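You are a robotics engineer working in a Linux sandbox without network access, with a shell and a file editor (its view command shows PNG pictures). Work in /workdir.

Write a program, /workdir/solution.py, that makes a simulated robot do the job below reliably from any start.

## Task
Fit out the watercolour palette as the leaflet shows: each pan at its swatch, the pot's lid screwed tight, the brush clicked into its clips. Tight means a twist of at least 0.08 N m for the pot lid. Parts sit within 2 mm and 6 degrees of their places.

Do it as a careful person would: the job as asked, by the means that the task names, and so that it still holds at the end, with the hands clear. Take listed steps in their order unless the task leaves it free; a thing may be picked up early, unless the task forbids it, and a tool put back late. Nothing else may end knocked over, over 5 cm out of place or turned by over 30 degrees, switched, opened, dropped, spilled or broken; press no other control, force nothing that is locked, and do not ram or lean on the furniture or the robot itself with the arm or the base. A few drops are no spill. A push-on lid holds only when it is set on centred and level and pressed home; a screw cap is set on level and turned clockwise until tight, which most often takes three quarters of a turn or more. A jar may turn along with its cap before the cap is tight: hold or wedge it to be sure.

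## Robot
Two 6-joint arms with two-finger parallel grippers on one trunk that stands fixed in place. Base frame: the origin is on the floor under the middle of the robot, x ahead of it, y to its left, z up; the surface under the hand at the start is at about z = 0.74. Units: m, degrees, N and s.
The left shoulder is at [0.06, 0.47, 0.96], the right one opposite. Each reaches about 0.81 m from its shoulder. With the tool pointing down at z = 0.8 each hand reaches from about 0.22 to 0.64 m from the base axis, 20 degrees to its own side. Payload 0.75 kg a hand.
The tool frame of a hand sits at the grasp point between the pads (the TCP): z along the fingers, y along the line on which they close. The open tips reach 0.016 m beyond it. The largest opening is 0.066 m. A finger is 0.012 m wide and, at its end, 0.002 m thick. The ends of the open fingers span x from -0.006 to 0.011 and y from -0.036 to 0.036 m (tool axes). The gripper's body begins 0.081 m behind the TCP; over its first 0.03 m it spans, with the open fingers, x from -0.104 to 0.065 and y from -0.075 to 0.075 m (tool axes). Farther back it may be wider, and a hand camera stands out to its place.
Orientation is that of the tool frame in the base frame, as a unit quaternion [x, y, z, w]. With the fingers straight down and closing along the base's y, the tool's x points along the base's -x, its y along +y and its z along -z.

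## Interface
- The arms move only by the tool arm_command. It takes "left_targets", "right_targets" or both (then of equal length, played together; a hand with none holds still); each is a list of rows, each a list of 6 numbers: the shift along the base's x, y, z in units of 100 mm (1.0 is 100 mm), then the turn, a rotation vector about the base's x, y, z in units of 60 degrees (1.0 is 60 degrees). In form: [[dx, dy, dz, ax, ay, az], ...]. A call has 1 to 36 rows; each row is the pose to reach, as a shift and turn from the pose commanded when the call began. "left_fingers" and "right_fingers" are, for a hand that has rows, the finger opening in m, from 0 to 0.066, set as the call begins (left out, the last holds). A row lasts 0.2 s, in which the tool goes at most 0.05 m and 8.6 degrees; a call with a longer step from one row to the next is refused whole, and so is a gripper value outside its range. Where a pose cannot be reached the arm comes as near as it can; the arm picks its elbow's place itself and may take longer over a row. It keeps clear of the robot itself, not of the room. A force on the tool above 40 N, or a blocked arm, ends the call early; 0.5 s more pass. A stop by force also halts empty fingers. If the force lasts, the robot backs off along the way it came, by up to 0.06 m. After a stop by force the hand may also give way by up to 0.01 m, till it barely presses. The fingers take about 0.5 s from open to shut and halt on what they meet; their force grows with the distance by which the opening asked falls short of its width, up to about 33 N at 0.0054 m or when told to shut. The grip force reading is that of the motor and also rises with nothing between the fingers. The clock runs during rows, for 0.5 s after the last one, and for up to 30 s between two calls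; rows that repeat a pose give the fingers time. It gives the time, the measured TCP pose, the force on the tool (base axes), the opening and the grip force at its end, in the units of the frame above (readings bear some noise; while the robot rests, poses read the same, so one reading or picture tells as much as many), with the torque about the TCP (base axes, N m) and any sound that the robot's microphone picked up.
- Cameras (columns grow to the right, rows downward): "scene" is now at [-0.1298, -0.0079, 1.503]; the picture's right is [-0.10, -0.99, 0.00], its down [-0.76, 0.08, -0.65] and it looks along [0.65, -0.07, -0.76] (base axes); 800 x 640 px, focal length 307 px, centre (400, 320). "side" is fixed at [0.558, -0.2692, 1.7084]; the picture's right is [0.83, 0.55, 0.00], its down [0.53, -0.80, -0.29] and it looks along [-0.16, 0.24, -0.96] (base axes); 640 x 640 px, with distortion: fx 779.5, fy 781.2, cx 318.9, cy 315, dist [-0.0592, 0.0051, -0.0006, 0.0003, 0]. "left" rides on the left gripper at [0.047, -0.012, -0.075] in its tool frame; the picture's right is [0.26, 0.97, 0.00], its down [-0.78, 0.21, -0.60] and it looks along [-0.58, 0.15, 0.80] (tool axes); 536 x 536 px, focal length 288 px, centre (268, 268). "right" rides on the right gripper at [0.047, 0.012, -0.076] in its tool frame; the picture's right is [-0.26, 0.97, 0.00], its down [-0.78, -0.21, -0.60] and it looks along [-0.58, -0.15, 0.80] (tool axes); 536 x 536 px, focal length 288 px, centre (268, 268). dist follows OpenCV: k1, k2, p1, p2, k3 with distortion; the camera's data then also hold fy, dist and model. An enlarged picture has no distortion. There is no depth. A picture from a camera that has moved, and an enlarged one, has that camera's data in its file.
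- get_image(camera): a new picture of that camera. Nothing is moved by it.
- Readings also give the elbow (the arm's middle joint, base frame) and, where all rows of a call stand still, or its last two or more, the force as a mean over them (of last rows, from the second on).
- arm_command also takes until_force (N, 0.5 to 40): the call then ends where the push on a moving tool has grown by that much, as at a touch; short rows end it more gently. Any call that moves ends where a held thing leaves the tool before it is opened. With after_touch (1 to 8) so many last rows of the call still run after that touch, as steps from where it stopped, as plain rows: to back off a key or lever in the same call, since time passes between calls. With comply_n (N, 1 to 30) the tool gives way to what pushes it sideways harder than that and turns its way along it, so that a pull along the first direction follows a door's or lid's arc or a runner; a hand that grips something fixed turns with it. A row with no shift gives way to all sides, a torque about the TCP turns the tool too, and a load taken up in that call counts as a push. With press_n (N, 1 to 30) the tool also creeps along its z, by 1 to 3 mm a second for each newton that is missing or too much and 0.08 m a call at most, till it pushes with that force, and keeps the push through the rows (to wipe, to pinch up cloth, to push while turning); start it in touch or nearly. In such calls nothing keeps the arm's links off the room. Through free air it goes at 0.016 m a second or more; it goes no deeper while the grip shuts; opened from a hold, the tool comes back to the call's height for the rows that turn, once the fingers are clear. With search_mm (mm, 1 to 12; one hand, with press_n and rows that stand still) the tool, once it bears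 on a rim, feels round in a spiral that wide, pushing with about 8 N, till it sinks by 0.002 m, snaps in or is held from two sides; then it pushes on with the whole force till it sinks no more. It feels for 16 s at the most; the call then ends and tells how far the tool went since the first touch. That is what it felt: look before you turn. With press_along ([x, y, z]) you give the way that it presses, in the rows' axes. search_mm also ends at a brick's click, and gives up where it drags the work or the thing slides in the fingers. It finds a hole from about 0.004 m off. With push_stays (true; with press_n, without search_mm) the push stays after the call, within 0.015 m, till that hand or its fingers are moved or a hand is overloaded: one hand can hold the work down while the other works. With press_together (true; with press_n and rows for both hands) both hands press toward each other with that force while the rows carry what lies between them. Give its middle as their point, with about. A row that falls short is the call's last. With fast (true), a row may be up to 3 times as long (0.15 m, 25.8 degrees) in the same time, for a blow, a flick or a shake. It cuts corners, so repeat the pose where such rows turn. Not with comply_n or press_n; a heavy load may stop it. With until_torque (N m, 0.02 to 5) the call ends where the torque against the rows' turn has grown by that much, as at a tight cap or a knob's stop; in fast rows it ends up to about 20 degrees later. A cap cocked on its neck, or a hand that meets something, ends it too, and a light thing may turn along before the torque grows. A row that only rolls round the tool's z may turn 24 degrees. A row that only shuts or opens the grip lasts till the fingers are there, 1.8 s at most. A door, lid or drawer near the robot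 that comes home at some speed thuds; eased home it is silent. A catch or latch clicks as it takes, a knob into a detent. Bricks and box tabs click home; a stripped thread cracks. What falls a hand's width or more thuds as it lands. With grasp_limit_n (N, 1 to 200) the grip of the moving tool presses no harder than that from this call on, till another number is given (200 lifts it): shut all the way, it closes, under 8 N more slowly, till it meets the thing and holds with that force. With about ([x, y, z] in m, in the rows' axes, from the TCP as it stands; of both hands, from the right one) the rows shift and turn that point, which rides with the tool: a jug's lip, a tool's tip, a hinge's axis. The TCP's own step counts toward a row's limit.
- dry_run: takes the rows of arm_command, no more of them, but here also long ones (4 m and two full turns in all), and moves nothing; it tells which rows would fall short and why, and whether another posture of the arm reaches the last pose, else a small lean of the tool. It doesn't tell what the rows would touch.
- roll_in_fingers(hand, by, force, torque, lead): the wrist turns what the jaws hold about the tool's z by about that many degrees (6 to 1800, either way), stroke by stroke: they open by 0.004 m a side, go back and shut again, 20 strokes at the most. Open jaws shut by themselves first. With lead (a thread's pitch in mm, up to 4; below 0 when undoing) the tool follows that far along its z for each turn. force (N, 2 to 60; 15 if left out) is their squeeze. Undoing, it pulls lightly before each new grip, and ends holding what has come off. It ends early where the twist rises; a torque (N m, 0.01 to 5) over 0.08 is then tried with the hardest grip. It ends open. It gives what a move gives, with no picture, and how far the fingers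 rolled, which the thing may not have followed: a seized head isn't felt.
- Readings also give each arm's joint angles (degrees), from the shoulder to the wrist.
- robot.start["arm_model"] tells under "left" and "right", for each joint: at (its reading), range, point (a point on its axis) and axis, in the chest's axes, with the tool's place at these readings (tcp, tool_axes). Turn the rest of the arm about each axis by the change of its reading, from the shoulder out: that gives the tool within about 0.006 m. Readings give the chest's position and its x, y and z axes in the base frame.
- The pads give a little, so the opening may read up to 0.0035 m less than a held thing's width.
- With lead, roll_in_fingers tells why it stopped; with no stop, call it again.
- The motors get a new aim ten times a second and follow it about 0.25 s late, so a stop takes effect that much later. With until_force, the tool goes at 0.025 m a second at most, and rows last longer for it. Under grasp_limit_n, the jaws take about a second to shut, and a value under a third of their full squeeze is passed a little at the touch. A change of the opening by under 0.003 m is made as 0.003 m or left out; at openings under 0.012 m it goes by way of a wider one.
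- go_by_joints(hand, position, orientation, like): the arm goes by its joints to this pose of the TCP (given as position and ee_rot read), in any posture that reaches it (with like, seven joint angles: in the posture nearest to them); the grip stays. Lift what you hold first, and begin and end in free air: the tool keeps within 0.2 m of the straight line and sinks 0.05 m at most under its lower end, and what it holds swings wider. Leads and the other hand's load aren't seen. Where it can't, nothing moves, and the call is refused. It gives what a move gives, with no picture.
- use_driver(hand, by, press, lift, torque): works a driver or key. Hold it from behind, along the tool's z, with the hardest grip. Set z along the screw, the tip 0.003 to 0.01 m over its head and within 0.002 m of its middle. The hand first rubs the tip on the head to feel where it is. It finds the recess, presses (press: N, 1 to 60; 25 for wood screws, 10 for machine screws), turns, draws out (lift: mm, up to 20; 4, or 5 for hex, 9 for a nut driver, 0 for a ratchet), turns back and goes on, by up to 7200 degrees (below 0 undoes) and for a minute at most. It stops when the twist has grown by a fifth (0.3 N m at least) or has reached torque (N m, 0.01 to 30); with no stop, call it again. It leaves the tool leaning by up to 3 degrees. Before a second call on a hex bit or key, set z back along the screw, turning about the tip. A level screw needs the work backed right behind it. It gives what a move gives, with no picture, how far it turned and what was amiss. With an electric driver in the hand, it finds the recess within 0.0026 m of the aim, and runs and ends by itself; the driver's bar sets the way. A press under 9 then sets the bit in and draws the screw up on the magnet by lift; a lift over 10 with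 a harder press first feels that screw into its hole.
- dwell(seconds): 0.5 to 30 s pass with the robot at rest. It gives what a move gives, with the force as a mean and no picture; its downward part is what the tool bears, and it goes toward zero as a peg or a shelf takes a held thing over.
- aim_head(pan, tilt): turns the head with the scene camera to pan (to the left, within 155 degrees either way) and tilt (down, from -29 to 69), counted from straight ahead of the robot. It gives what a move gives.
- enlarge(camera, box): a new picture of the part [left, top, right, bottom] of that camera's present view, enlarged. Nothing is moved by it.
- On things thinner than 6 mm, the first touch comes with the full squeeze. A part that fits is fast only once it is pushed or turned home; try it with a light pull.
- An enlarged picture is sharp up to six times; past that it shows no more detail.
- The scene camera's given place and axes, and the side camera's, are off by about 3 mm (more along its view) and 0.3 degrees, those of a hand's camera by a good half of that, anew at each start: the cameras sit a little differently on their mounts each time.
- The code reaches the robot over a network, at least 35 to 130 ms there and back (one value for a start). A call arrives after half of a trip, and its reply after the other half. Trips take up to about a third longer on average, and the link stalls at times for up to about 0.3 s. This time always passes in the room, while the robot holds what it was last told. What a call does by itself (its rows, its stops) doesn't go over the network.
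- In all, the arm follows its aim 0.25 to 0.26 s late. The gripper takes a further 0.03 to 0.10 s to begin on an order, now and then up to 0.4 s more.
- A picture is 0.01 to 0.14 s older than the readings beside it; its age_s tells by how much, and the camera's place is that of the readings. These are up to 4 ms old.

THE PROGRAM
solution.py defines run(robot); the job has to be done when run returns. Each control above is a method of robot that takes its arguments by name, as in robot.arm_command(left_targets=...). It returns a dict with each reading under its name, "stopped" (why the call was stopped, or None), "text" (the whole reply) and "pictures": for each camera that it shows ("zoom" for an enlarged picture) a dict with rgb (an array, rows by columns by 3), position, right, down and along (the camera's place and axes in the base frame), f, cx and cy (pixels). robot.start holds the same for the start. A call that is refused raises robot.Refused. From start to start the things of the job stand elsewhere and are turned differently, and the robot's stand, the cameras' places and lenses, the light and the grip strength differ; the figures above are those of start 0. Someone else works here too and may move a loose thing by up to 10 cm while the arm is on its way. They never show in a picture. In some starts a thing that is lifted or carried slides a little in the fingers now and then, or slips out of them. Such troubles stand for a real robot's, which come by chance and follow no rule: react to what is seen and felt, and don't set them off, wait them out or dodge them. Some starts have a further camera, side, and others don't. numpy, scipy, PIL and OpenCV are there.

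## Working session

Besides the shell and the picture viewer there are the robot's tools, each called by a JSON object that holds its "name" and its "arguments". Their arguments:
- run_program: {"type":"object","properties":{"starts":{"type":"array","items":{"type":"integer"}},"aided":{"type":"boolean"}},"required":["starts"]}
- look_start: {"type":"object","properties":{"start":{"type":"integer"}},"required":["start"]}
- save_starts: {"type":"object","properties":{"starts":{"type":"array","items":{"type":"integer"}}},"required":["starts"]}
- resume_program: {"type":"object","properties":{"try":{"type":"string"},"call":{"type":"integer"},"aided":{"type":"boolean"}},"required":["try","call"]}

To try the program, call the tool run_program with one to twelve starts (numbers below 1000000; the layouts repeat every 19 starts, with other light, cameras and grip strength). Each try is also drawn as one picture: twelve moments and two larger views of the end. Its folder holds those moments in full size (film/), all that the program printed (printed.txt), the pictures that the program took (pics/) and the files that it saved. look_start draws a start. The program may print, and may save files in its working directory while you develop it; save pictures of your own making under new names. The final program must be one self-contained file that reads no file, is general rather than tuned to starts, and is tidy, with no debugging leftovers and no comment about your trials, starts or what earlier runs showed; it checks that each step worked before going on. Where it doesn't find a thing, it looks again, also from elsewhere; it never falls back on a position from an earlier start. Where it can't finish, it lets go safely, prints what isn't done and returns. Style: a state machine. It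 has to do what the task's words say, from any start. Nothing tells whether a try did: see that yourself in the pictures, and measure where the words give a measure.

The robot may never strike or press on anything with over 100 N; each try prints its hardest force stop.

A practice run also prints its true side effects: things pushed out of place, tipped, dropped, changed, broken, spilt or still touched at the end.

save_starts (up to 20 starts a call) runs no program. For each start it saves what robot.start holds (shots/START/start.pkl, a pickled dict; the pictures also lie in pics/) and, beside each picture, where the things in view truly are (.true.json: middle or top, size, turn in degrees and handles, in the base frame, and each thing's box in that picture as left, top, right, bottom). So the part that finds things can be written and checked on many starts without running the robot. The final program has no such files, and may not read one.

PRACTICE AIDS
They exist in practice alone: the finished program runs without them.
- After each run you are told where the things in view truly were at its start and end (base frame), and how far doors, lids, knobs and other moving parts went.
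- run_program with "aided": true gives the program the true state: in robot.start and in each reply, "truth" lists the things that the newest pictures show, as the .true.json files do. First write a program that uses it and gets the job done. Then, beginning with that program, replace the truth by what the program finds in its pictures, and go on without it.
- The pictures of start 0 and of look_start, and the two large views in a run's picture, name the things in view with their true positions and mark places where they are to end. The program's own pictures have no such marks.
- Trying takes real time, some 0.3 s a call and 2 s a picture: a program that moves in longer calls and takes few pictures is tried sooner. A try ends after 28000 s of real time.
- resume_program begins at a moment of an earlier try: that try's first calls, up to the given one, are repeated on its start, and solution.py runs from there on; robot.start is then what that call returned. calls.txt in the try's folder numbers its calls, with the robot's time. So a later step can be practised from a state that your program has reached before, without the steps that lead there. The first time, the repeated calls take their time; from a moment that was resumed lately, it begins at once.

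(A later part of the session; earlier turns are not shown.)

```bash
cd /workdir && cat src/20_vision.py
```

```text
# ---------------------------------------------------------------- pictures

class Shot:
    """A picture, the pose of its camera, and a mask of what the robot or a part hides in it."""

    def __init__(self, picture, pose=None, camera="scene"):
        self.rgb, self.camera = picture["rgb"].astype(np.float32), camera
        self.focal = picture["f"]
        self.centre = np.array([picture["cx"], picture["cy"]])
        axes = np.stack([picture["right"], picture["down"], picture["along"]], 1)
        given = frame(Rotation.from_matrix(axes).as_matrix(), picture["position"])
        self.pose = given if pose is None else pose
        self.hidden = np.zeros(self.rgb.shape[:2], np.uint8)
        self.hidden[:3] = self.hidden[-3:] = self.hidden[:, :3] = self.hidden[:, -3:] = 1

    def taken_from(self, pose):
        other = copy.copy(self)
        other.pose = pose
        return other

    def project(self, points):
        local = (points - self.pose[:3, 3]) @ self.pose[:3, :3]
        return local[..., :2] / np.maximum(local[..., 2:], 1e-4) * self.focal + self.centre

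    def hide(self, points, margin=2):
        hull = cv2.convexHull(np.clip(self.project(points), -9000, 9000).astype(np.int32))
        cv2.fillConvexPoly(self.hidden, hull, 1)
        cv2.polylines(self.hidden, [hull], True, 1, 2 * margin + 1)

    def shows(self, pixels):
        height, width = self.hidden.shape
        columns = np.clip(pixels[..., 0], 0, width - 1).astype(int)
        rows = np.clip(pixels[..., 1], 0, height - 1).astype(int)
        return self.hidden[rows, columns] == 0

    def sample(self, pixels):
        pixels = np.clip(pixels - 0.5, -9, 9000).astype(np.float32)
        return cv2.remap(self.rgb, pixels[..., 0], pixels[..., 1], cv2.INTER_LINEAR,
                         borderMode=cv2.BORDER_REPLICATE)

    def colour(self, pose, points):
        """Median colour at these points of a thing, or None where too few of them show."""
        pixels = self.project(apply(pose, points))
        pixels = pixels[self.shows(pixels)]
        return np.median(self.sample(pixels[None])[0], 0) if len(pixels) > 0.2 * len(points) else None

    def from_above(self, pose, half, step):
        """The picture laid onto the xy plane of a pose: colours (rows are y) and where they show."""
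        x, y = np.meshgrid(*[np.arange(-round(h / step), round(h / step) + 1) * step for h in half])
        pixels = self.project(apply(pose, np.stack([x, y, 0 * x], -1)))
        return self.sample(pixels), self.shows(pixels)

    def edges_near(self, pixels, normals, signs, reach, tone):
        """Offsets along the normals to the strongest edge of the right sign, and which were found."""
        steps = np.arange(-reach - 2, reach + 2.01, 0.5)
        line = pixels[:, None] + normals[:, None] * steps[:, None]
        along = normals[:, None, ::-1] * [1, -1]
        profile = tone(sum(self.sample(line + along * k) for k in (-1, 0, 1)) / 3)
        slope = 2 * gaussian_filter1d(profile, 1.5, axis=1, order=1)
        strength = norm(slope, axis=2) * (slope.sum(2) * signs[:, None] >= 0)
        score = np.sqrt(strength) * np.exp(-0.5 * (steps / reach) ** 2) * self.shows(line)
        score[:, 1:-1] *= (strength[:, 1:-1] >= strength[:, 2:]) & (strength[:, 1:-1] >= strength[:, :-2])
        score[:, :4] = score[:, -4:] = 0
        best, index = score.argmax(1).clip(1, len(steps) - 2), np.arange(len(pixels))
        before, peak, after = (strength[index, best + k] for k in (-1, 0, 1))
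        fraction = np.clip(0.5 * (before - after) / np.minimum(before - 2 * peak + after, -1e-6), -1, 1)
        return steps[best] + 0.5 * fraction, (score[index, best] > 0) & (peak > 7)


class Fit:
    """The pose of a shape that best explains its edges in a picture, starting from a guess.

    info is what the picture alone tells about the pose; support is the share of the edge points in
    view that lie on an edge, and seen the share of all its edge points that are in view.
    """

    def __init__(self, shot, shape, guess, covariance, reaches=(6, 4, 2.5, 1.5), start=None):
        self.pose = guess if start is None else start
        self.info, self.support, self.seen = np.zeros((6, 6)), 0.0, 0.0
        prior, bloom = np.diag(np.r_[np.zeros(6), 1 / 0.3 ** 2]), 0.2
        prior[:6, :6] = inv(covariance)
        points, tangents, signs = shape.edges(apply(inv(self.pose), shot.pose[:3, 3]), reaches[0] > 8)
        for reach in reaches:
            pixels = shot.project(apply(self.pose, points))
            along = shot.project(apply(self.pose, points + tangents * 1e-4)) - pixels
            normals = along[:, ::-1] * [1, -1] / (norm(along, axis=1)[:, None] + 1e-12)
            visible = shot.shows(pixels)
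            self.seen = visible.mean()
            offsets, found = shot.edges_near(pixels, normals, signs, reach, shape.tone)
            found &= visible
            if found.sum() < 8:
                self.support = 0.0
                return
            local, normal, sign = points[found], normals[found], signs[found]
            target = pixels[found] + normal * offsets[found, None]
            moved = [shot.project(apply(self.pose @ twist(step), local)) for step in np.eye(6) * 1e-5]
            jacobian = np.stack([((m - pixels[found]) * normal).sum(1) / 1e-5 for m in moved] + [-sign], 1)
            noise = (0.2 * reach) ** 2 * max(1.0, found.sum() / 25)
            for _ in range(4):
                error = ((target - shot.project(apply(self.pose, local))) * normal).sum(1) + bloom * sign
                weighted = jacobian.T / (noise * (1 + (error / (0.25 * reach)) ** 2))
                off = np.r_[untwist(inv(guess) @ self.pose), bloom - 0.2]
                step = np.linalg.solve(weighted @ jacobian + prior, weighted @ error - prior @ off)
                self.pose, bloom = self.pose @ twist(step[:6]), bloom + step[6]
        info = weighted @ jacobian
        self.info = info[:6, :6] - np.outer(info[:6, 6], info[6, :6]) / (info[6, 6] + prior[6, 6])
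        self.support = (abs(error) < 0.8).sum() / visible.sum()

    @property
    def score(self):
        return self.support * np.sqrt(self.seen)


def best_fit(shot, shape, guess, covariance, starts, reaches=(8, 5, 3, 2, 1.5)):
    """The best of the fits from several starting poses; a near perfect one ends the search."""
    fits = []
    for start in starts:
        fits.append(Fit(shot, shape, guess, covariance, reaches, start))
        if fits[-1].support > 0.93:
            return fits[-1]
    return max(fits, key=lambda fit: fit.score)


def matches(shot, shape, centre, half, count):
    """Level poses in a box round a point at which the shape's top face matches edges in the picture."""
    step = 2 * MM if shape is PALETTE else MM
    image, shown = shot.from_above(shift(*centre), half, step)
    image = cv2.GaussianBlur(image, (0, 0), 0.7)
    dx, dy = (cv2.Sobel(image, -1, *order, scale=1 / 8) for order in ((1, 0), (0, 1)))
    weight = cv2.erode(shown.astype(np.uint8), np.ones((5, 5))) / ((dx ** 2 + dy ** 2).sum(2) + 8.0 ** 2)
    fields = (dx ** 2 - dy ** 2).sum(2) * weight, (2 * dx * dy).sum(2) * weight
    points, tangents, _ = shape.top.arrays()
    radius = norm(points[:, :2], axis=1).max()
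    size = int(radius / step) + 2
    yaws = np.arange(0, 2 * np.pi / shape.symmetry, 2 * step / radius) if shape.symmetry else np.zeros(1)
    best, best_yaw = np.full(shown.shape, -1.0), np.zeros(shown.shape)
    for yaw in yaws:
        cells = np.rint(apply(turn(Z, yaw), points)[:, :2] / step).astype(int) + size
        angles = 2 * (np.arctan2(tangents[:, 1], tangents[:, 0]) + yaw)
        score = 0
        for field, part in zip(fields, (np.cos(angles), np.sin(angles))):
            kernel = np.zeros((2 * size + 1,) * 2, np.float32)
            np.add.at(kernel, (cells[:, 1], cells[:, 0]), -part / len(points))
            score = score + cv2.filter2D(field, -1, kernel, borderType=cv2.BORDER_CONSTANT)
        best_yaw[score > best] = yaw
        best = np.maximum(best, score)
    peaks = np.argwhere(best == maximum_filter(best, 11))
    peaks = peaks[np.argsort(-best[tuple(peaks.T)])[:count]]
    middle = np.array(shown.shape) // 2
    return [flat(*(centre + np.r_[(peak - middle)[::-1] * step, 0]), best_yaw[tuple(peak)]) for peak in peaks]


def brush_matches(shot, centre, half):
    """Level poses at which the brush would cover a long red streak, one of their ends meeting."""
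    image, shown = shot.from_above(shift(*centre), half, MM)
    red, green, blue = cv2.GaussianBlur(image, (0, 0), 1).transpose(2, 0, 1)
    mask = (shown & (red - green > 0.22 * red + 5 + 2 * np.maximum(green - blue, 0))).astype(np.uint8)
    count, labels = cv2.connectedComponents(cv2.morphologyEx(mask, cv2.MORPH_CLOSE, np.ones((5, 5))))
    poses = []
    for label in 1 + np.flatnonzero(np.bincount(labels.ravel())[1:] > 150):
        cells = (np.argwhere(labels == label) - np.array(shown.shape) // 2)[:, ::-1] * MM + centre[:2]
        middle = cells.mean(0)
        length, width = np.linalg.svd(cells - middle, full_matrices=False)[2]
        if np.ptp(cells @ length) > 45 * MM and np.std(cells @ width) < 4 * MM:
            for way in (length, -length):
                along = (cells - middle) @ way
                for x in (along.max() - 52 * MM, along.min() + 80 * MM):
                    poses.append(flat(*(middle + x * way), centre[2], np.arctan2(way[1], way[0])))
    return poses


def looks_right(shot, shape, pose):
    """Whether a thing whose edges fit also has the shape's colours."""
    face = shot.colour(pose, shape.face)
    if face is None:
        return False
    white = np.percentile(shot.rgb[::4, ::4].mean(2), 98)
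    if shape is BRUSH:
        ferrule = shot.colour(pose, BRUSH.ferrule)
        return face[0] > 1.2 * face[1] and (ferrule is None or ferrule[1] - ferrule[2] > 0.15 * ferrule[0])
    if shape is LID:
        return face.mean() < 0.7 * white and np.ptp(face) < 0.15 * white
    return shape is not DISH or face.min() > 0.5 * white


def search(shot, shape, centre, half, count):
    """Fits of the things of this shape that lie in a box round a point, the best first."""
    centre = np.asarray(centre)
    guesses = brush_matches(shot, centre, half) if shape is BRUSH else matches(shot, shape, centre, half, count)
    fits = [Fit(shot, shape, guess, spread(3, 1, 0.5, 4), (5, 3, 2, 1.5, 1.5)) for guess in guesses]
    kept = []
    for fit in sorted(fits, key=lambda fit: -fit.score):
        alone = all(norm(fit.pose[:2, 3] - other.pose[:2, 3]) > 15 * MM for other in kept)
        if alone and fit.support > 0.68 and fit.seen > 0.4 and looks_right(shot, shape, fit.pose):
            kept.append(fit)
    return kept


def paint_misfit(colour, swatch):
    """How badly a paint matches a swatch, allowing for other light and some glare."""
    terms = np.vstack([np.c_[swatch, np.ones(3)], [30, 0], [0, 0.2]])
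    wanted = np.r_[colour, 30, 0]
    return norm(terms @ np.linalg.lstsq(terms, wanted, rcond=None)[0] - wanted)
```

```bash
cd /workdir && cat src/30_arm.py src/40_bench.py
```

```text
# ---------------------------------------------------------------- the arms

DOWN = frame(np.diag([-1.0, 1, -1]))
WIDE_OPEN = 0.066
CAMERA_MOUNTS = {
    "left": frame(Rotation.from_quat([-0.249, -0.1915, 0.5789, 0.7525]).as_matrix(), (0.0473, -0.0126, -0.0755)),
    "right": frame(Rotation.from_quat([-0.1915, -0.249, 0.7525, 0.5789]).as_matrix(), (0.0473, 0.0126, -0.0755)),
}


class Trouble(Exception):
    """A step did not work."""


def about_y(angle):
    c, s = np.cos(angle), np.sin(angle)
    return np.array([[c, 0, s], [0, 1, 0], [-s, 0, c]])


def about_z(angle):
    c, s = np.cos(angle), np.sin(angle)
    return np.array([[c, -s, 0], [s, c, 0], [0, 0, 1]])


def wrapped(angle):
    return (angle + np.pi) % (2 * np.pi) - np.pi


class Link:
    """The robot, its newest readings and what it has heard."""

    def __init__(self, robot):
        self.robot, self.now, self.sounds = robot, robot.start, ""

    def call(self, name, **arguments):
        reply = getattr(self.robot, name)(**arguments)
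        if "left_position" in reply:
            self.now = reply
        self.sounds += f" {reply.get('heard') or ''}".rstrip()
        return reply

    def picture(self, camera, box=None):
        if box is None:
            return self.call("get_image", camera=camera)["pictures"][camera]
        return self.call("enlarge", camera=camera, box=[int(edge) for edge in box])["pictures"]["zoom"]


class Arm:
    """One arm with its hand camera. Poses are true ones: the readings, corrected by what it has seen.

    The joints sag and stick, so each is aimed past its goal by its sag and its play.
    """
    PLAY = np.array([0.11, 0.7, 0.32, 0.1, 0.2, 0.13]) * DEG
    STIFFNESS = np.array([70, 250, 370, 30, 80, 15])
    LOWEST = np.array([-120, -60, 19, -110, 15, -173]) * DEG
    HIGHEST = np.array([120, 69.5, 170, 110, 124, 173]) * DEG

    def __init__(self, link, hand):
        self.link, self.hand = link, hand
        start = link.robot.start
        model = start["arm_model"][hand]
        points = np.array(model["point"] + [model["tcp"]]) + start["chest position"]
        self.shoulder = points[1]
        self.upper, self.fore, self.length = norm(np.diff(points[[1, 3, 5, 7]], axis=0), axis=1)
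        self.crank = np.arccos((points[3, 2] - points[1, 2]) / self.upper) - model["at"][1] * DEG
        self.errors = np.zeros(9)
        self.doubt = np.diag(np.r_[np.array([1.3, 0.8, 0.9, 3.5, 3, 3.5]) * DEG, np.array([6, 4, 2]) * MM] ** 2)
        self.random = np.random.default_rng(0)
        self.mount, self.mount_known = CAMERA_MOUNTS[hand], False
        self.wish = self.joints
        self.aim = self.inverse(shift(*start[hand + "_position"]) @ shift(z=6 * MM) @ DOWN)
        self.bias, self.load = np.zeros(6), np.zeros(6)
        self.aim_known = True
        self.in_hand = None
        self.held = None
        self.find_mount(start["pictures"][hand])

    # kinematics

    def forward(self, q):
        base = about_z(q[0])
        forearm = base @ about_y(q[1] + q[2])
        tool = forearm @ about_z(q[3]) @ about_y(q[4]) @ about_z(q[5])
        elbow = self.shoulder + self.upper * (base @ about_y(q[1] + self.crank))[:, 2]
        return frame(tool, elbow + self.fore * forearm[:, 2] + self.length * tool[:, 2])

    def inverse(self, pose):
        wrist = pose[:3, 3] - self.length * pose[:3, 2] - self.shoulder
        a, b, d = self.upper, self.fore, norm(wrist)
        azimuth, polar = np.arctan2(wrist[1], wrist[0]), np.arccos(wrist[2] / d)
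        upper = polar - np.arccos(min(1, (a * a + d * d - b * b) / (2 * a * d)))
        fore = polar + np.arccos(min(1, (b * b + d * d - a * a) / (2 * b * d)))
        r = (about_z(azimuth) @ about_y(fore)).T @ pose[:3, :3]
        return np.array([azimuth, upper - self.crank, fore - upper + self.crank, np.arctan2(r[1, 2], r[0, 2]),
                         np.arccos(np.clip(r[2, 2], -1, 1)), np.arctan2(r[2, 1], -r[2, 0])])

    def true_pose(self, q, errors):
        return shift(*errors[6:]) @ self.forward(q + errors[:6])

    def solve(self, pose):
        """The joint readings at which the tool truly has this pose."""
        return wrapped(self.inverse(shift(*-self.errors[6:]) @ pose) - self.errors[:6])

    def nearest(self, pose):
        """Joint readings within the limits; a pose that is too far is drawn in at its own height."""
        for _ in range(100):
            q = self.solve(pose)
            if q[1] <= self.HIGHEST[1] and q[2] >= self.LOWEST[2]:
                break
            pose = shift(*0.002 * (self.shoulder - pose[:3, 3])[:2]) @ pose
        return np.clip(q, self.LOWEST, self.HIGHEST)

    def strain(self, pose):
        """0 for an easy pose, growing towards the joints' limits; infinite with too little to spare."""
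        q = self.solve(pose)
        spare = np.minimum(q - self.LOWEST, self.HIGHEST - q)
        return np.inf if spare.min() < 3 * DEG else (np.maximum(0, 1.5 - spare / (10 * DEG)) ** 2).sum()

    def sag(self, q):
        upper, fore = np.sin(q[1] + self.crank), np.sin(q[1] + q[2])
        tool = self.forward(q)[:2, 2] @ [np.cos(q[0]), np.sin(q[0])]
        return self.bias + np.array([0, -1.14 * upper - 0.32 * fore + 0.16 * tool, -0.26 * fore - 0.51 * tool,
                                     0, -0.28 * tool, 0]) * DEG

    def give(self, q, push):
        """How far the joints give way when the tool pushes downwards with this force."""
        drop = [self.forward(q)[2, 3] - self.forward(q + step)[2, 3] for step in np.eye(6) * 1e-5]
        return push * np.array(drop) / 1e-5 / self.STIFFNESS

    # readings

    @property
    def joints(self):
        now = self.link.now
        return self.inverse(frame(Rotation.from_quat(now[self.hand + "_ee_rot"]).as_matrix(),
                                  now[self.hand + "_position"]))

    @property
    def pose(self):
        return self.true_pose(self.joints, self.errors)

    @property
    def gap(self):
        return self.link.now[self.hand + "_finger_gap"]

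    @property
    def force(self):
        return self.link.now[self.hand + "_wrist_force"][2]

    @property
    def torque(self):
        return self.link.now[self.hand + "_ft_torque"][2]

    # seeing

    def find_mount(self, picture):
        """Where the camera sits, from the open fingertips in its picture."""
        shot = Shot(picture, CAMERA_MOUNTS[self.hand])
        starts = [shift(x, y) for x, y in itertools.product((0, -2.5 * MM, 2.5 * MM), repeat=2)]
        fit = best_fit(shot, Fingers, np.eye(4), spread(1.5, 1.5, 0.12, 0.12), starts)
        if fit.support > 0.8:
            self.mount, self.mount_known = inv(fit.pose) @ shot.pose, True

    def shoot(self):
        picture = self.link.picture(self.hand)
        if not self.mount_known and self.gap > WIDE_OPEN - MM:
            self.find_mount(picture)
        shot = Shot(picture, self.pose @ self.mount, self.hand)
        for side in (-1, 1):
            shot.hide(apply(self.pose, Fingers.finger(side, self.gap)))
        return shot

    def likely_cameras(self, count):
        """Poses that the camera may truly have, drawn from what is known of the joint offsets."""
        draws = self.random.multivariate_normal(self.errors, 1.5 * self.doubt, count)
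        return [self.true_pose(self.joints, errors) @ self.mount for errors in (self.errors, *draws)]

    def learn(self, fit, known, covariance):
        """Refine the joint offsets by a thing just seen, whose pose is known so well; gives its pose anew."""
        q, relative = self.joints, inv(self.pose) @ fit.pose

        def misfit(errors):
            return untwist(inv(known) @ self.true_pose(q, errors) @ relative)

        noise = inv(fit.info + np.eye(6)) + covariance + spread(0.8, 0.8, 0.2, 0.15)
        slope = np.stack([(misfit(self.errors + step) - misfit(self.errors)) / 1e-5 for step in np.eye(9) * 1e-5], 1)
        gain = self.doubt @ slope.T @ inv(slope @ self.doubt @ slope.T + noise)
        self.errors = self.errors - gain @ misfit(self.errors)
        self.doubt = self.doubt - gain @ slope @ self.doubt
        self.doubt += np.diag(np.r_[np.full(6, 0.03 * DEG), np.full(3, 0.2 * MM)] ** 2)
        return self.pose @ relative

    # moving

    def sweep(self, start, end, step=0.03):
        """Poses between two, the wrist going straight while the hand turns the way that its roll allows."""
        change = self.solve(end) - self.solve(start)
        yaw = np.arctan2(end[1, 1], end[0, 1]) - np.arctan2(start[1, 1], start[0, 1])
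        yaw = change[0] - change[5] + wrapped(yaw - change[0] + change[5])
        rest = rotvec(about_z(-yaw) @ end[:3, :3] @ start[:3, :3].T)
        first, last = (pose[:3, 3] - self.length * pose[:3, 2] * [1, 1, 0] for pose in (start, end))
        count = int(max(norm(last - first), np.hypot(yaw, norm(rest)) * 0.26) / step) + 1
        poses = []
        for share in np.arange(1, count + 1) / count:
            tool = about_z(share * yaw) @ rot(share * rest) @ start[:3, :3]
            poses.append(frame(tool, first + share * (last - first) + self.length * tool[:, 2] * [1, 1, 0]))
        return poses

    def follow(self, poses, pressing=False, push=0.0):
        """Go through these poses. While pressing, go on from the last goal instead of from the reading."""
        wish = self.wish if pressing else self.joints
        slack = self.aim - wish - self.sag(wish) - self.load
        self.load = self.give(wish, push)
        aims = []
        for goal in map(self.nearest, poses):
            band = self.PLAY + np.maximum(0, abs(slack) - self.PLAY) * np.exp(-abs(goal - wish) / (3 * DEG))
            slack = np.clip(slack + 12 * (goal - wish), np.where(slack < 0, -band, -self.PLAY),
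                            np.where(slack > 0, band, self.PLAY))
            if push:
                slack = self.PLAY * [0, 1, 0, 0, 0, 0]
            aims.append(goal + self.sag(goal) + slack + self.load)
            wish = goal
        self.wish = wish
        aims.append(aims[-1])
        while aims:
            rows, reached = self.rows_towards(aims)
            self.command(rows)
            self.aim = reached
        if not pressing:
            self.bias += 0.25 * np.clip(wish - self.joints, -0.5 * DEG, 0.5 * DEG)

    def rows_towards(self, aims):
        """Takes as many aims off the list as fit into one call; gives their rows and the last of them."""
        origin, reached, rows = self.forward(self.aim), self.aim, [np.zeros(6)]
        while aims and len(rows) <= 36 and norm(rows[-1][3:]) < 2.5:
            pose = self.forward(aims[0])
            row = np.r_[(pose[:3, 3] - origin[:3, 3]) * 10, rotvec(pose @ inv(origin)) / (60 * DEG)]
            if norm((row - rows[-1])[:3]) > 0.49 or norm((row - rows[-1])[3:]) > 0.141:
                aims.insert(0, (reached + aims[0]) / 2)
            else:
                rows.append(row)
                reached = aims.pop(0)
        return rows[1:], reached

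    def command(self, rows, fingers=None, **options):
        options[self.hand + "_targets"] = np.asarray(rows, float).tolist()
        if fingers is not None:
            options[self.hand + "_fingers"] = float(np.clip(fingers, 0, WIDE_OPEN))
        reply = self.link.call("arm_command", **options)
        if reply["stopped"] or "out of reach" in reply["text"]:
            self.wish, self.load, self.aim_known = self.joints, np.zeros(6), False
            self.aim = self.wish + self.sag(self.wish)
            raise Trouble(f"the {self.hand} hand was stopped: {reply['stopped'] or 'out of reach'}")

    def renew_aim(self):
        """A stop leaves the commanded pose unknown; a move by the joints sets it outright."""
        pose = self.forward(self.aim)
        self.link.call("go_by_joints", hand=self.hand, position=pose[:3, 3].tolist(),
                       orientation=Rotation.from_matrix(pose[:3, :3]).as_quat().tolist())
        self.aim_known = True

    def go(self, *goals, pressing=False, push=0.0):
        """Go through these poses on straight ways."""
        poses = [self.true_pose(self.wish, self.errors) if pressing else self.pose]
        for goal in goals:
            poses += self.sweep(poses[-1], goal)
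        self.follow(poses[1:], pressing, push)

    def settle(self, goal, sideways, height, tries=5):
        """Go to a pose nearby, and correct until the tool is this close to it."""
        for _ in range(tries):
            off, turned = self.pose[:3, 3] - goal[:3, 3], rotvec(self.pose @ inv(goal))
            if norm(off[:2]) < sideways and abs(off[2]) < height and norm(turned) < 0.8 * DEG:
                return
            self.go(goal)

    def tipped(self, goal, corner, tilt, offset):
        """The tool's pose that has the held part tilted about a corner, and shifted, from where goal has it."""
        return goal @ self.in_hand @ frame(rot(tilt), corner + offset) @ shift(*-corner) @ inv(self.in_hand)

    def at_own_height(self, goal):
        return shift(z=self.pose[2, 3] - goal[2, 3]) @ goal

    def feel_down(self, goal):
        """Sink towards a pose in small steps until the tool is there or bears on something."""
        bias = self.bias.copy()
        for _ in range(10 + int((self.pose - goal)[2, 3] / (2 * MM))):
            height = self.pose[2, 3]
            self.go(shift(z=-2 * MM) @ self.at_own_height(goal))
            lag = (self.aim - self.joints - self.sag(self.joints))[1]
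            bears = height - self.pose[2, 3] < 0.6 * MM and (lag > 1.3 * DEG or self.force > 9)
            if bears or self.pose[2, 3] < goal[2, 3]:
                break
        self.bias, self.wish = bias, self.joints

    def ease_off(self):
        if self.load.any():
            self.go(self.pose)

    def set_fingers(self, opening, **options):
        self.command([np.zeros(6)], opening, **options)


# ---------------------------------------------------------------- the bench

BASE_PLATE = prism(box(100, 600, 80), 740, 835)


class Part:
    """A part, with its seat in the palette's frame, and its pose while it lies loose and is known."""

    def __init__(self, name, shape, x, y, z, swatch=None):
        self.name, self.shape, self.swatch = name, shape, swatch
        self.seat = shift(x * MM, y * MM, z * MM)
        self.pose = None
        self.tried = self.placed = False


class Bench:
    """What is known of the table: the palette, the parts, and the height of all that is in the way."""
    MIDDLE, HALF = np.array([0.44, -0.04]), np.array([0.30, 0.52])

    def __init__(self):
        self.pans = [Part(f"pan {k + 1}", PAN, x, -2, 7.7, k) for k, x in enumerate(PALETTE.columns)]
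        self.pot, self.lid = Part("pot", POT, 75, -58, 33.2), Part("lid", LID, 75, -58, 38)
        self.brush = Part("brush", BRUSH, 0, -96, 2.8)
        self.parts = self.pans + [Part("mixing dish", DISH, -50, -54, 10.2), self.pot, self.lid, self.brush]
        self.palette = None
        self.swatches = {}
        self.clutter = self.heights = None

    def seat(self, part):
        return self.palette @ part.seat

    def where(self, part):
        return self.seat(part) if part.placed else part.pose

    def off_seat(self, part, pose):
        """How far a pose is from the part's seat, sideways and upwards."""
        off = apply(inv(self.seat(part)), pose[:3, 3])
        return norm(off[:2]), off[2]

    def on_palette(self, pose):
        return (abs(apply(inv(self.palette), pose[:3, 3])[:2]) < [0.115, 0.105]).all()

    def on_neck(self, lid_pose, highest=5.5 * MM):
        sideways, height = self.off_seat(self.lid, lid_pose)
        return self.pot.placed and sideways < 6 * MM and height < highest

    def hide_placed(self, shot, but=None):
        """Mask the placed parts, except one and what that one covers."""
        for part in self.parts:
            if part.placed and part is not but and not (part is self.pot and but is self.lid):
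                shot.hide(apply(self.seat(part), part.shape.body))

    # colours

    def note_swatches(self, shot, palette):
        """Keep the swatches' colours as this camera shows them."""
        colours = self.swatches.setdefault(shot.camera, list(self.swatches.get("scene", [None] * 8)))
        for k, points in enumerate(PALETTE.swatches):
            colour = shot.colour(palette, points)
            colours[k] = colours[k] if colour is None else colour

    def misfits(self, shot, pose, points=PAN.face):
        """How much worse than its best match a paint matches each swatch."""
        colour = shot.colour(pose, points)
        if colour is None:
            return np.zeros(8)
        swatches = self.swatches.get(shot.camera, self.swatches["scene"])
        misfits = np.array([paint_misfit(colour, swatch) for swatch in swatches])
        return misfits - misfits.min()

    # finding things

    def lying(self, shot, shape, centre, half, count):
        """Fits of the things of this shape that lie on the table or on the palette, the best first."""
        fits = [fit for level in shape.levels for fit in search(shot, shape, (*centre, level), half, count)
                if not self.on_palette(fit.pose)]
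        if (abs(self.palette[:2, 3] - centre) < np.add(half, 0.15)).all():
            level = shape.levels[-1] + PALETTE_TOP - TABLE
            fits += [fit for fit in search(shot, shape, (*self.palette[:2, 3], level), (0.15, 0.15), 3)
                     if self.on_palette(fit.pose) and fit.support > 0.8]
        return sorted(fits, key=lambda fit: -fit.score)

    def forget_gone(self, shot):
        """Forget the loose parts whose places the picture shows without them."""
        for part in self.parts:
            if not part.placed and part.pose is not None:
                fit = Fit(shot, part.shape, part.pose, spread(3, 1, 0.5, 2), (5, 3, 2, 1.5))
                if fit.seen > 0.6 and fit.support < 0.65:
                    part.pose = None

    def at_seat(self, shot, part):
        """The part's pose if the picture shows it at its seat, else None."""
        fit = Fit(shot, part.shape, self.seat(part), spread(2, 1, 0.5, 2), (5, 3, 2, 1.5))
        there = fit.support > 0.62 and self.off_seat(part, fit.pose)[0] < 4 * MM
        painted = part.shape is not PAN or self.misfits(shot, fit.pose)[part.swatch] < 8
        return fit.pose if there and painted and looks_right(shot, part.shape, fit.pose) else None

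    def register(self, shot, centre, half):
        """Find the missing parts that a picture shows at their seats or in a box round a point."""
        for part in self.parts:
            if self.where(part) is None and part.tried:
                part.pose = self.at_seat(shot, part)
        for part in self.parts:
            if self.where(part) is not None:
                shot.hide(apply(self.where(part), part.shape.body))
        pans = [pan for pan in self.pans if self.where(pan) is None]
        if pans:
            fits = self.lying(shot, PAN, centre, half, len(pans) + 6)
            misfits = np.array([self.misfits(shot, fit.pose) for fit in fits]).reshape(-1, 8)
            misfits = misfits[:, [pan.swatch for pan in pans]]
            for row, column in zip(*linear_sum_assignment(np.minimum(misfits, 10))):
                if misfits[row, column] < 5:
                    pans[column].pose = fits[row].pose
        for part in self.parts[len(self.pans):]:
            fits = self.lying(shot, part.shape, centre, half, 4) if self.where(part) is None else []
            if fits:
                part.pose = fits[0].pose
                shot.hide(apply(part.pose, part.shape.body))

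    # keeping clear

    def map_clutter(self, shot):
        """Take what is neither bare table nor a known thing for low clutter, or far back for the leaflet."""
        shot.hide(apply(self.palette, PALETTE.body), 4)
        for part in self.parts:
            if self.where(part) is not None:
                shot.hide(apply(self.where(part), part.shape.body), 4)
        odd = []
        for level in (PALETTE_TOP, TABLE):
            image, shown = shot.from_above(shift(*self.MIDDLE, level), self.HALF, MM)
            red, green, blue = cv2.GaussianBlur(image, (0, 0), 1.2).transpose(2, 0, 1)
            blueness = (blue - red) / (blue + red + 1)
            odd.append(shown * (np.median(blueness[shown]) - blueness))
        paper = (odd[1] > 0.04) & (green > np.median(green[shown]))
        paper[:, :self.cells([0.57, 0])[1]] = False
        behind = np.cumsum(cv2.morphologyEx(paper.astype(np.uint8), cv2.MORPH_OPEN, np.ones((9, 5))), 1) > 0
        leaflet = behind * 0.012 + np.cumsum(behind, 1) * MM / np.tan(20 * DEG)
        self.clutter = (TABLE + np.maximum(leaflet, 0.015 * (np.minimum(*odd) > 0.08))).astype(np.float32)

    def cells(self, points):
        cells = np.rint((np.asarray(points)[..., :2] - self.MIDDLE + self.HALF) / MM).astype(int)
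        cells = np.clip(cells, 0, np.rint(2 * self.HALF / MM).astype(int))
        return cells[..., 1], cells[..., 0]

    def map_heights(self, but=None):
        """Heights of all but one part: as they are, with a narrow margin, and with a wide one."""
        bodies = [BASE_PLATE, apply(self.palette, PALETTE.shelf), apply(self.palette, PALETTE.insert)]
        bodies += [apply(self.where(part), part.shape.body) for part in self.parts
                   if part is not but and self.where(part) is not None]
        heights = self.clutter.copy()
        for body in sorted(bodies, key=lambda body: body[:, 2].max()):
            hull = cv2.convexHull(np.stack(self.cells(body)[::-1], 1).astype(np.int32))
            cv2.fillConvexPoly(heights, hull, float(body[:, 2].max()))
        self.heights = [heights, cv2.dilate(heights, np.ones((7, 7))), cv2.dilate(heights, np.ones((25, 25))) + 0.01]

    def overlap(self, points, margin):
        """By how many millimetres these points dip into the heights."""
        return max(0.0, (self.heights[margin][self.cells(points)] - points[:, 2]).max() / MM)

    def crowding(self, tool, gap):
        """0 where the hand has room, growing as it comes close to things or into them."""
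        tips, rest = (apply(tool, points) for points in Fingers.hull(gap))
        return (3 * max(0, self.overlap(tips, 0) - 3) + 0.4 * max(0, self.overlap(tips, 1) - 3)
                + 3 * self.overlap(rest, 0) + 0.15 * self.overlap(rest, 2))
```

```bash
cd /workdir && cat src/50_plan.py; sed -n 1,250p src/60_job.py
```

```text
# ---------------------------------------------------------------- planning

HOVER = 0.035
TAKING_ROOM, LEAVING_ROOM = 0.009, 0.006


class Hold:
    """One way for an arm to hold a part. A positive lean brings the hand camera over the part.

    grip is the tool's pose in the part's frame.
    """

    def __init__(self, arm, shape, lean, crosswise):
        self.arm, self.shape, self.crosswise = arm, shape, crosswise
        tool = turn(Z, (shape.heading + 90 * crosswise) * DEG) @ DOWN @ turn(Y, lean * DEG)
        lowest = apply(tool, Fingers.finger(1, 0))[:, 2].min()
        contact = apply(tool, [0 if shape is LID else Fingers.pad, 0, Fingers.tip - 3 * MM])
        self.grip = shift(shape.hold_x - contact[0], -contact[1], -shape.depth - lowest) @ tool
        self.width = shape.size[0 if crosswise else 1]
        self.cost = (lean / (30 if lean > 0 else 20)) ** 2

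    def best_at(self, bench, pose, room=TAKING_ROOM):
        """The cost of using this hold on a part at that pose, and the variant of the pose that gives it."""
        costs = []
        for variant in self.shape.variants:
            tool = pose @ variant @ self.grip
            cost = self.arm.strain(tool) + self.arm.strain(shift(z=HOVER) @ tool) + tilt_of(variant) / (15 * DEG)
            costs.append(cost + bench.crowding(tool, self.width + room) if cost < np.inf else cost)
        return min(costs), self.shape.variants[np.argmin(costs)]


class Route:
    """Take the part, turned by one variant, and bring it to its seat, turned by another, or to a spot."""

    def __init__(self, cost, hold, taken, seated=None, spot=None):
        self.cost, self.hold, self.taken, self.seated, self.spot = cost, hold, taken, seated, spot


class Planner:
    """The routes for one part. kept is the hold that an arm already has on it."""

    def __init__(self, bench, arms, part, kept):
        self.bench, self.shape = bench, part.shape
        bench.map_heights(but=part)
        holds = [Hold(arm, part.shape, lean, crosswise) for arm in arms for lean in part.shape.leans
                 for crosswise in range(1 + (part.shape is PAN))]
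        if kept:
            self.takes = {kept: (0.0, None)}
        else:
            self.takes = {hold: hold.best_at(bench, levelled(part.pose)) for hold in holds}
        self.seats = {hold: hold.best_at(bench, bench.seat(part), LEAVING_ROOM)
                      for hold in holds + [kept] if hold and not hold.crosswise}

    def direct(self):
        return [Route(hold.cost + cost + self.seats[hold][0], hold, taken, self.seats[hold][1])
                for hold, (cost, taken) in self.takes.items() if hold in self.seats]

    def relayed(self):
        """Routes by way of a spot on the table, for where no one hold suits both ends."""
        firsts, seconds = (sorted(ends, key=lambda hold: hold.cost + ends[hold][0])[:3]
                           for ends in (self.takes, self.seats))
        yaws = np.arange(0, 360 / self.shape.symmetry, 30) * DEG if self.shape.symmetry else [0]
        routes = []
        for spot, yaw in itertools.product(self.free_spots({firsts[0].arm, seconds[0].arm}), yaws):
            pose = spot @ turn(Z, yaw)
            onward = min(hold.cost + hold.best_at(self.bench, pose)[0] + self.seats[hold][0] for hold in seconds)
            for hold in firsts:
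                cost, variant = hold.best_at(self.bench, pose)
                cost += 4 + min(onward, 1000) + hold.cost + self.takes[hold][0]
                routes.append(Route(cost, hold, self.takes[hold][1], spot=pose @ variant))
        return routes

    def free_spots(self, arms):
        """Some free places on the table that these arms reach easily."""
        def awkwardness(spot):
            reach = max(abs(norm(spot[:2, 3] - arm.shoulder[:2]) - 0.4) for arm in arms)
            return reach + 2 * max(0, 0.29 - spot[0, 3])

        radius = norm(self.shape.size[:2]) / 2 / MM
        footprint = np.vstack([prism(ring(r), 11, 11) for r in np.linspace(1, radius, 4)])
        spots = [shift(x, y, self.shape.levels[-1]) for x in np.arange(0.25, 0.56, 0.02)
                 for y in np.arange(-0.32, 0.33, 0.02) if not self.bench.overlap(footprint + [x, y, TABLE], 2)]
        return sorted(spots, key=awkwardness)[:12]


def views(bench, arm, point, back):
    """Poses from which the arm's camera sees a point on the table, the easiest first.

    The farther back from the point the hand stands, the nearer to the fingers the point shows.
    """
    costs = []
    for heading, lean in itertools.product(range(0, 360, 30), (0, 15, -15, -30)):
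        tool = flat(*point, heading * DEG) @ DOWN @ turn(Y, lean * DEG) @ shift(back, 0, -0.17)
        cost = arm.strain(tool) + (lean / 30) ** 2 + 30 * max(0, 0.2 - (tool @ arm.mount)[0, 3])
        if cost < np.inf:
            costs.append((cost + bench.crowding(tool, WIDE_OPEN), len(costs), tool))
    return [tool for _, _, tool in sorted(costs)]


# ---------------------------------------------------------------- the job

STROKE, STEP, THREAD = 320 * DEG, 40 * DEG, 540 * DEG
TIGHT = 0.11
PATIENCE = 10


class State(enum.Enum):
    SURVEY = enum.auto()
    CALIBRATE = enum.auto()
    CHOOSE = enum.auto()
    SEARCH = enum.auto()
    PLAN = enum.auto()
    PICK = enum.auto()
    SET_DOWN = enum.auto()
    INSERT = enum.auto()
    PUT_ON = enum.auto()
    TIGHTEN = enum.auto()
    LAY = enum.auto()
    CLIP = enum.auto()
    CHECK = enum.auto()
    INSPECT = enum.auto()
    RECOVER = enum.auto()
    FINISH = enum.auto()
    END = enum.auto()


class Job:
    """The state machine. Each state is the method of its name, and returns the next state."""

    def __init__(self, robot):
        self.link = Link(robot)
        self.arms = [Arm(self.link, hand) for hand in ("left", "right")]
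        self.bench = Bench()
        self.uncalibrated = list(self.arms)
        self.part = self.route = None
        self.troubles = self.troubles_in_hand = self.relays = self.inspections = 0
        self.twists = []

    def run(self):
        state = State.SURVEY
        while state is not State.END:
            try:
                state = getattr(self, state.name.lower())()
            except (Trouble, self.link.robot.Refused) as trouble:
                print(f"{state.name.lower()}: {trouble}")
                self.troubles += 1
                if state is State.FINISH:
                    state = State.END
                else:
                    state = State.RECOVER if self.troubles < PATIENCE + 3 else State.FINISH
        undone = [part.name for part in self.bench.parts if not part.placed]
        print("Not done: " + ", ".join(undone) if undone else "The palette is fitted out.")

    @property
    def holding(self):
        return any(arm.held for arm in self.arms)

    @property
    def snapped(self):
        return "snap" in self.link.sounds

    # moving about

    def travel(self, arm, goal):
        """Up, across and down, as low as the things in the way allow."""
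        start = arm.pose
        points = np.vstack(Fingers.hull(round(arm.gap, 3)))
        if arm.held:
            points = np.vstack([points, apply(arm.in_hand, arm.held.shape.body)])
        for height in [*np.arange(min(start[2, 3], goal[2, 3]), 0.93, 0.008), 0.93]:
            first, last = (shift(z=max(0, height - pose[2, 3])) @ pose for pose in (start, goal))
            way = arm.sweep(first, last, 0.01)
            if self.bench.heights and not any(self.bench.overlap(apply(pose, points), 2) for pose in way):
                break
        arm.go(first, first, last, last, goal)

    def park(self, arm):
        rest = flat(0.28, 0.9 * arm.shoulder[1], 0.96, 0) @ DOWN
        if norm(arm.pose[:3, 3] - rest[:3, 3]) > 0.03:
            self.travel(arm, rest)
        if not arm.aim_known:
            arm.renew_aim()

    def take_turn(self, arm):
        for other in self.arms:
            if other is not arm:
                self.park(other)

    def let_go(self, arm):
        arm.ease_off()
        arm.held.pose = arm.pose @ arm.in_hand
        arm.held = None
        arm.set_fingers(arm.gap + LEAVING_ROOM + MM)
        arm.go(shift(z=HOVER) @ arm.pose)

    # looking

    def head_shot(self):
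        """The table as the head camera sees it, in two enlarged halves; finds the palette in it."""
        for arm in self.arms:
            self.park(arm)
        self.link.call("aim_head", pan=-4 + 6 * (self.troubles % 3 - 1) * (self.troubles > 1), tilt=55)
        whole = Shot(self.link.picture("scene"))
        pixels = whole.project(prism(box(240, 480, 460, -40), 740, 760))
        size = np.array(whole.hidden.shape[::-1])
        unit = int(np.ceil(min((np.ptp(pixels, axis=0) / [10, 4]).max(), size[0] // 10)))
        half = np.array([5, 2]) * unit
        left, top = np.clip((pixels.min(0) + pixels.max(0)) / 2 - half, 0, size - 2 * half)
        halves = [self.link.picture("scene", (x, top, x + 5 * unit, top + 4 * unit)) for x in (left, left + 5 * unit)]
        shot = Shot(dict(halves[0], rgb=np.hstack([half["rgb"] for half in halves])))
        shot.hide(BASE_PLATE)
        fits = search(shot, PALETTE, (0.44, -0.06, PALETTE_TOP), (0.25, 0.4), 3)
        if not fits:
            raise Trouble("the palette is not in sight")
        self.bench.palette = flat(*fits[0].pose[:2, 3], PALETTE_TOP, yaw_of(fits[0].pose))
        return shot

    def find_palette(self, arm, shot):
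        """The palette in a hand camera's picture, while the pose of that camera is still in doubt."""
        fits = []
        for camera in arm.likely_cameras(12):
            match = matches(shot.taken_from(camera), PALETTE, self.bench.palette[:3, 3], (0.22, 0.22), 1)[0]
            rough = Fit(shot, PALETTE, shot.pose @ inv(camera) @ match, spread(30, 20, 6, 6), (12, 9, 6, 4))
            fit = Fit(shot, PALETTE, rough.pose, spread(10, 10, 3, 3), (8, 5, 3, 2, 1.5))
            if fit.support > 0.8 and fit.seen > 0.2:
                fits.append(fit)
                if fit.support > 0.9:
                    break
        if not fits:
            raise Trouble(f"the {arm.hand} camera does not show the palette")
        return max(fits, key=lambda fit: fit.support)

    def see_seat(self, arm, shot):
        """The part's seat by a hand camera's picture of the palette, which also refines the calibration."""
        bench = self.bench
        bench.hide_placed(shot)
        starts = [bench.palette @ shift(x * MM, y * MM) for x, y in [(0, 0), *ring(5, 6)]]
        fit = best_fit(shot, PALETTE, bench.palette, spread(5, 3, 1.5, 2), starts)
        if fit.support < 0.7 or fit.seen < 0.03:
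            raise Trouble("the palette is not where it was")
        note("swatch", *[f"{bench.misfits(shot, fit.pose, p)[k]:.0f}" for k, p in enumerate(PALETTE.swatches)], f"{fit.support:.2f} {fit.seen:.2f}", untwist(inv(bench.palette) @ fit.pose) * [1e3, 1e3, 1e3, 57, 57, 57])
        if sum(bench.misfits(shot, fit.pose, points)[k] > 8 for k, points in enumerate(PALETTE.swatches)) > 1:
            raise Trouble("the swatches are not where they were")
        seen = arm.learn(fit, bench.palette, spread(3, 0.1, 0.05, 1))
        bench.palette = flat(*seen[:2, 3], PALETTE_TOP, yaw_of(seen))
        return seen @ self.part.seat

    def see_part(self, arm):
        """Measure the loose part anew from close by."""
        shot, part, shape, bench = arm.shoot(), self.part, self.part.shape, self.bench
        bench.hide_placed(shot, but=part)
        starts = [shift(x * MM, y * MM) @ part.pose for x, y in [(0, 0), *ring(4, 6)]]
        fit = best_fit(shot, shape, part.pose, spread(5, 1.5, 0.7, 5 if shape.symmetry else 0.1), starts)
        fits = [fit] if fit.support > 0.7 and looks_right(shot, shape, fit.pose) else []
        fits = fits or bench.lying(shot, shape, part.pose[:2, 3], (0.03, 0.03), 3)
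        if not fits:
            part.pose = None
            raise Trouble(f"the {part.name} is not where it was")
        pose = fits[0].pose
        if shape is PAN:
            misfits = bench.misfits(shot, pose)
            note("paint", part.swatch, misfits)
            likest = bench.pans[misfits.argmin()]
            if misfits[part.swatch] > 8 and not likest.placed:
                part.pose, likest.pose = likest.pose, pose
                raise Trouble(f"what was taken for {part.name} is {likest.name}")
        turned = wrapped(yaw_of(pose) - yaw_of(part.pose))
        period = 2 * np.pi / shape.symmetry if shape.symmetry else 1e-6
        return pose @ turn(Z, -period * round(turned / period))

    def see_in_hand(self, arm):
        """Measure the held part against the fingers; gives the picture, with the part masked."""
        part, shot = arm.held, arm.shoot()
        if arm.gap < self.route.hold.width - 0.005:
            raise Trouble(f"the {part.name} has slipped out of the fingers")
        to_part = np.kron(np.eye(2), arm.in_hand[:3, :3].T)
        loose = 0.3 if part.shape is BRUSH else 1
        slip = np.diag(np.r_[np.array([2, 0.5, 1.5 * loose]) * MM, np.array([0.7, 3 * loose, 0.7]) * DEG] ** 2)
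        guess, doubt = arm.pose @ arm.in_hand, to_part @ slip @ to_part.T
        starts = [arm.pose @ shift(x * MM, 0, z * MM) @ arm.in_hand for x, z in [(0, 0), *ring(3, 6)]]
        fit = best_fit(shot, part.shape, guess, doubt, starts)
        if fit.support < 0.75:
            starts = [arm.pose @ shift(x * MM, 0, z * MM) @ turn(Y, pitch * DEG) @ arm.in_hand
                      for x, z in [(0, 0), *ring(4, 6), *ring(8, 10)] for pitch in (0, -10, 10)]
            slid = best_fit(shot, part.shape, guess, 9 * doubt, starts)
            fit = slid if slid.score > fit.score + 0.1 else fit
        note("in hand", part.name, f"{fit.support:.2f} {fit.seen:.2f}", untwist(inv(arm.pose) @ fit.pose @ inv(arm.in_hand)) * [1e3, 1e3, 1e3, 57, 57, 57])
        if fit.support < 0.5:
            raise Trouble(f"the {part.name} is not seen in the hand")
        arm.in_hand = inv(arm.pose) @ fit.pose
        shot.hide(apply(fit.pose, part.shape.body), 4)
        return shot

    def see_neck(self, arm):
        """The lid's seat by a picture of the held lid and the pot."""
        bench, shot = self.bench, self.see_in_hand(arm)
        guess = bench.seat(bench.pot)
        starts = [guess @ shift(x * MM, y * MM) for x, y in [(0, 0), *ring(3, 6)]]
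        fit = best_fit(shot, POT, guess, spread(3, 0.7, 0.3, 0.1), starts)
        note("neck", f"{fit.support:.2f} {fit.seen:.2f}", untwist(inv(guess) @ fit.pose) * [1e3, 1e3, 1e3, 57, 57, 57])
        if fit.support < 0.7:
            raise Trouble("the pot is not where it was")
        bench.palette = shift(*(fit.pose - guess)[:2, 3]) @ bench.palette
        return bench.seat(bench.lid)

    def confirm_seat(self, arm):
        """Measure the part just let go against the palette, in one picture."""
        part, shot = self.part, arm.shoot()
        self.bench.hide_placed(shot, but=part)
        doubt = spread(3, 4, 8, 4 if part.shape.symmetry else 0.1) if part.shape is not BRUSH else spread(3, 1, 1, 2)
        starts = [part.pose] + [part.pose @ shift(x * MM, y * MM, 3 * MM) for x, y in ring(2, 4)]
        fit = best_fit(shot, part.shape, part.pose, doubt, starts)
        shot.hide(apply(fit.pose, part.shape.body), 4)
        relative = inv(arm.pose) @ fit.pose
        seat = self.see_seat(arm, shot)
        part.pose = arm.pose @ relative
        off = inv(seat) @ part.pose
        tilt = np.arcsin(abs(off[2, 0])) if part.shape is BRUSH else tilt_of(off)
        note("check", part.name, f"{fit.support:.2f}", off[:3, 3] / MM, f"{tilt / DEG:.1f}")
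        sideways, height = part.shape.leeway
        if fit.support < 0.7 or norm(off[:2, 3]) > sideways or abs(off[2, 3]) > height or tilt > 3 * DEG:
            raise Trouble(f"the {part.name} does not sit in its place")

    # aiming

    def seating(self, arm, seat):
        """The tool's pose that has the held part on this seat."""
        return seat @ self.route.seated @ inv(arm.in_hand)

    def aim_at_seat(self, arm):
        return self.seating(arm, self.see_seat(arm, self.see_in_hand(arm)))

    def go_over_seat(self, arm):
        self.travel(arm, shift(z=0.02) @ self.seating(arm, self.bench.seat(self.part)))

    def towards_shoulder(self, arm):
        """The level direction to the arm's shoulder, in the frame of the part on its seat."""
        way = apply(inv(self.bench.seat(self.part) @ self.route.seated), arm.shoulder) * [1, 1, 0]
        return way / norm(way)

    def wound_back(self, arm, tool):
        """The turn of the lid under this tool pose that leaves the wrist a whole stroke."""
        return turn(Z, arm.solve(tool)[5] + STROKE / 2)

    # states

    def survey(self):
        """Find the palette, the loose parts and what else stands about."""
        bench, shot = self.bench, self.head_shot()
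```

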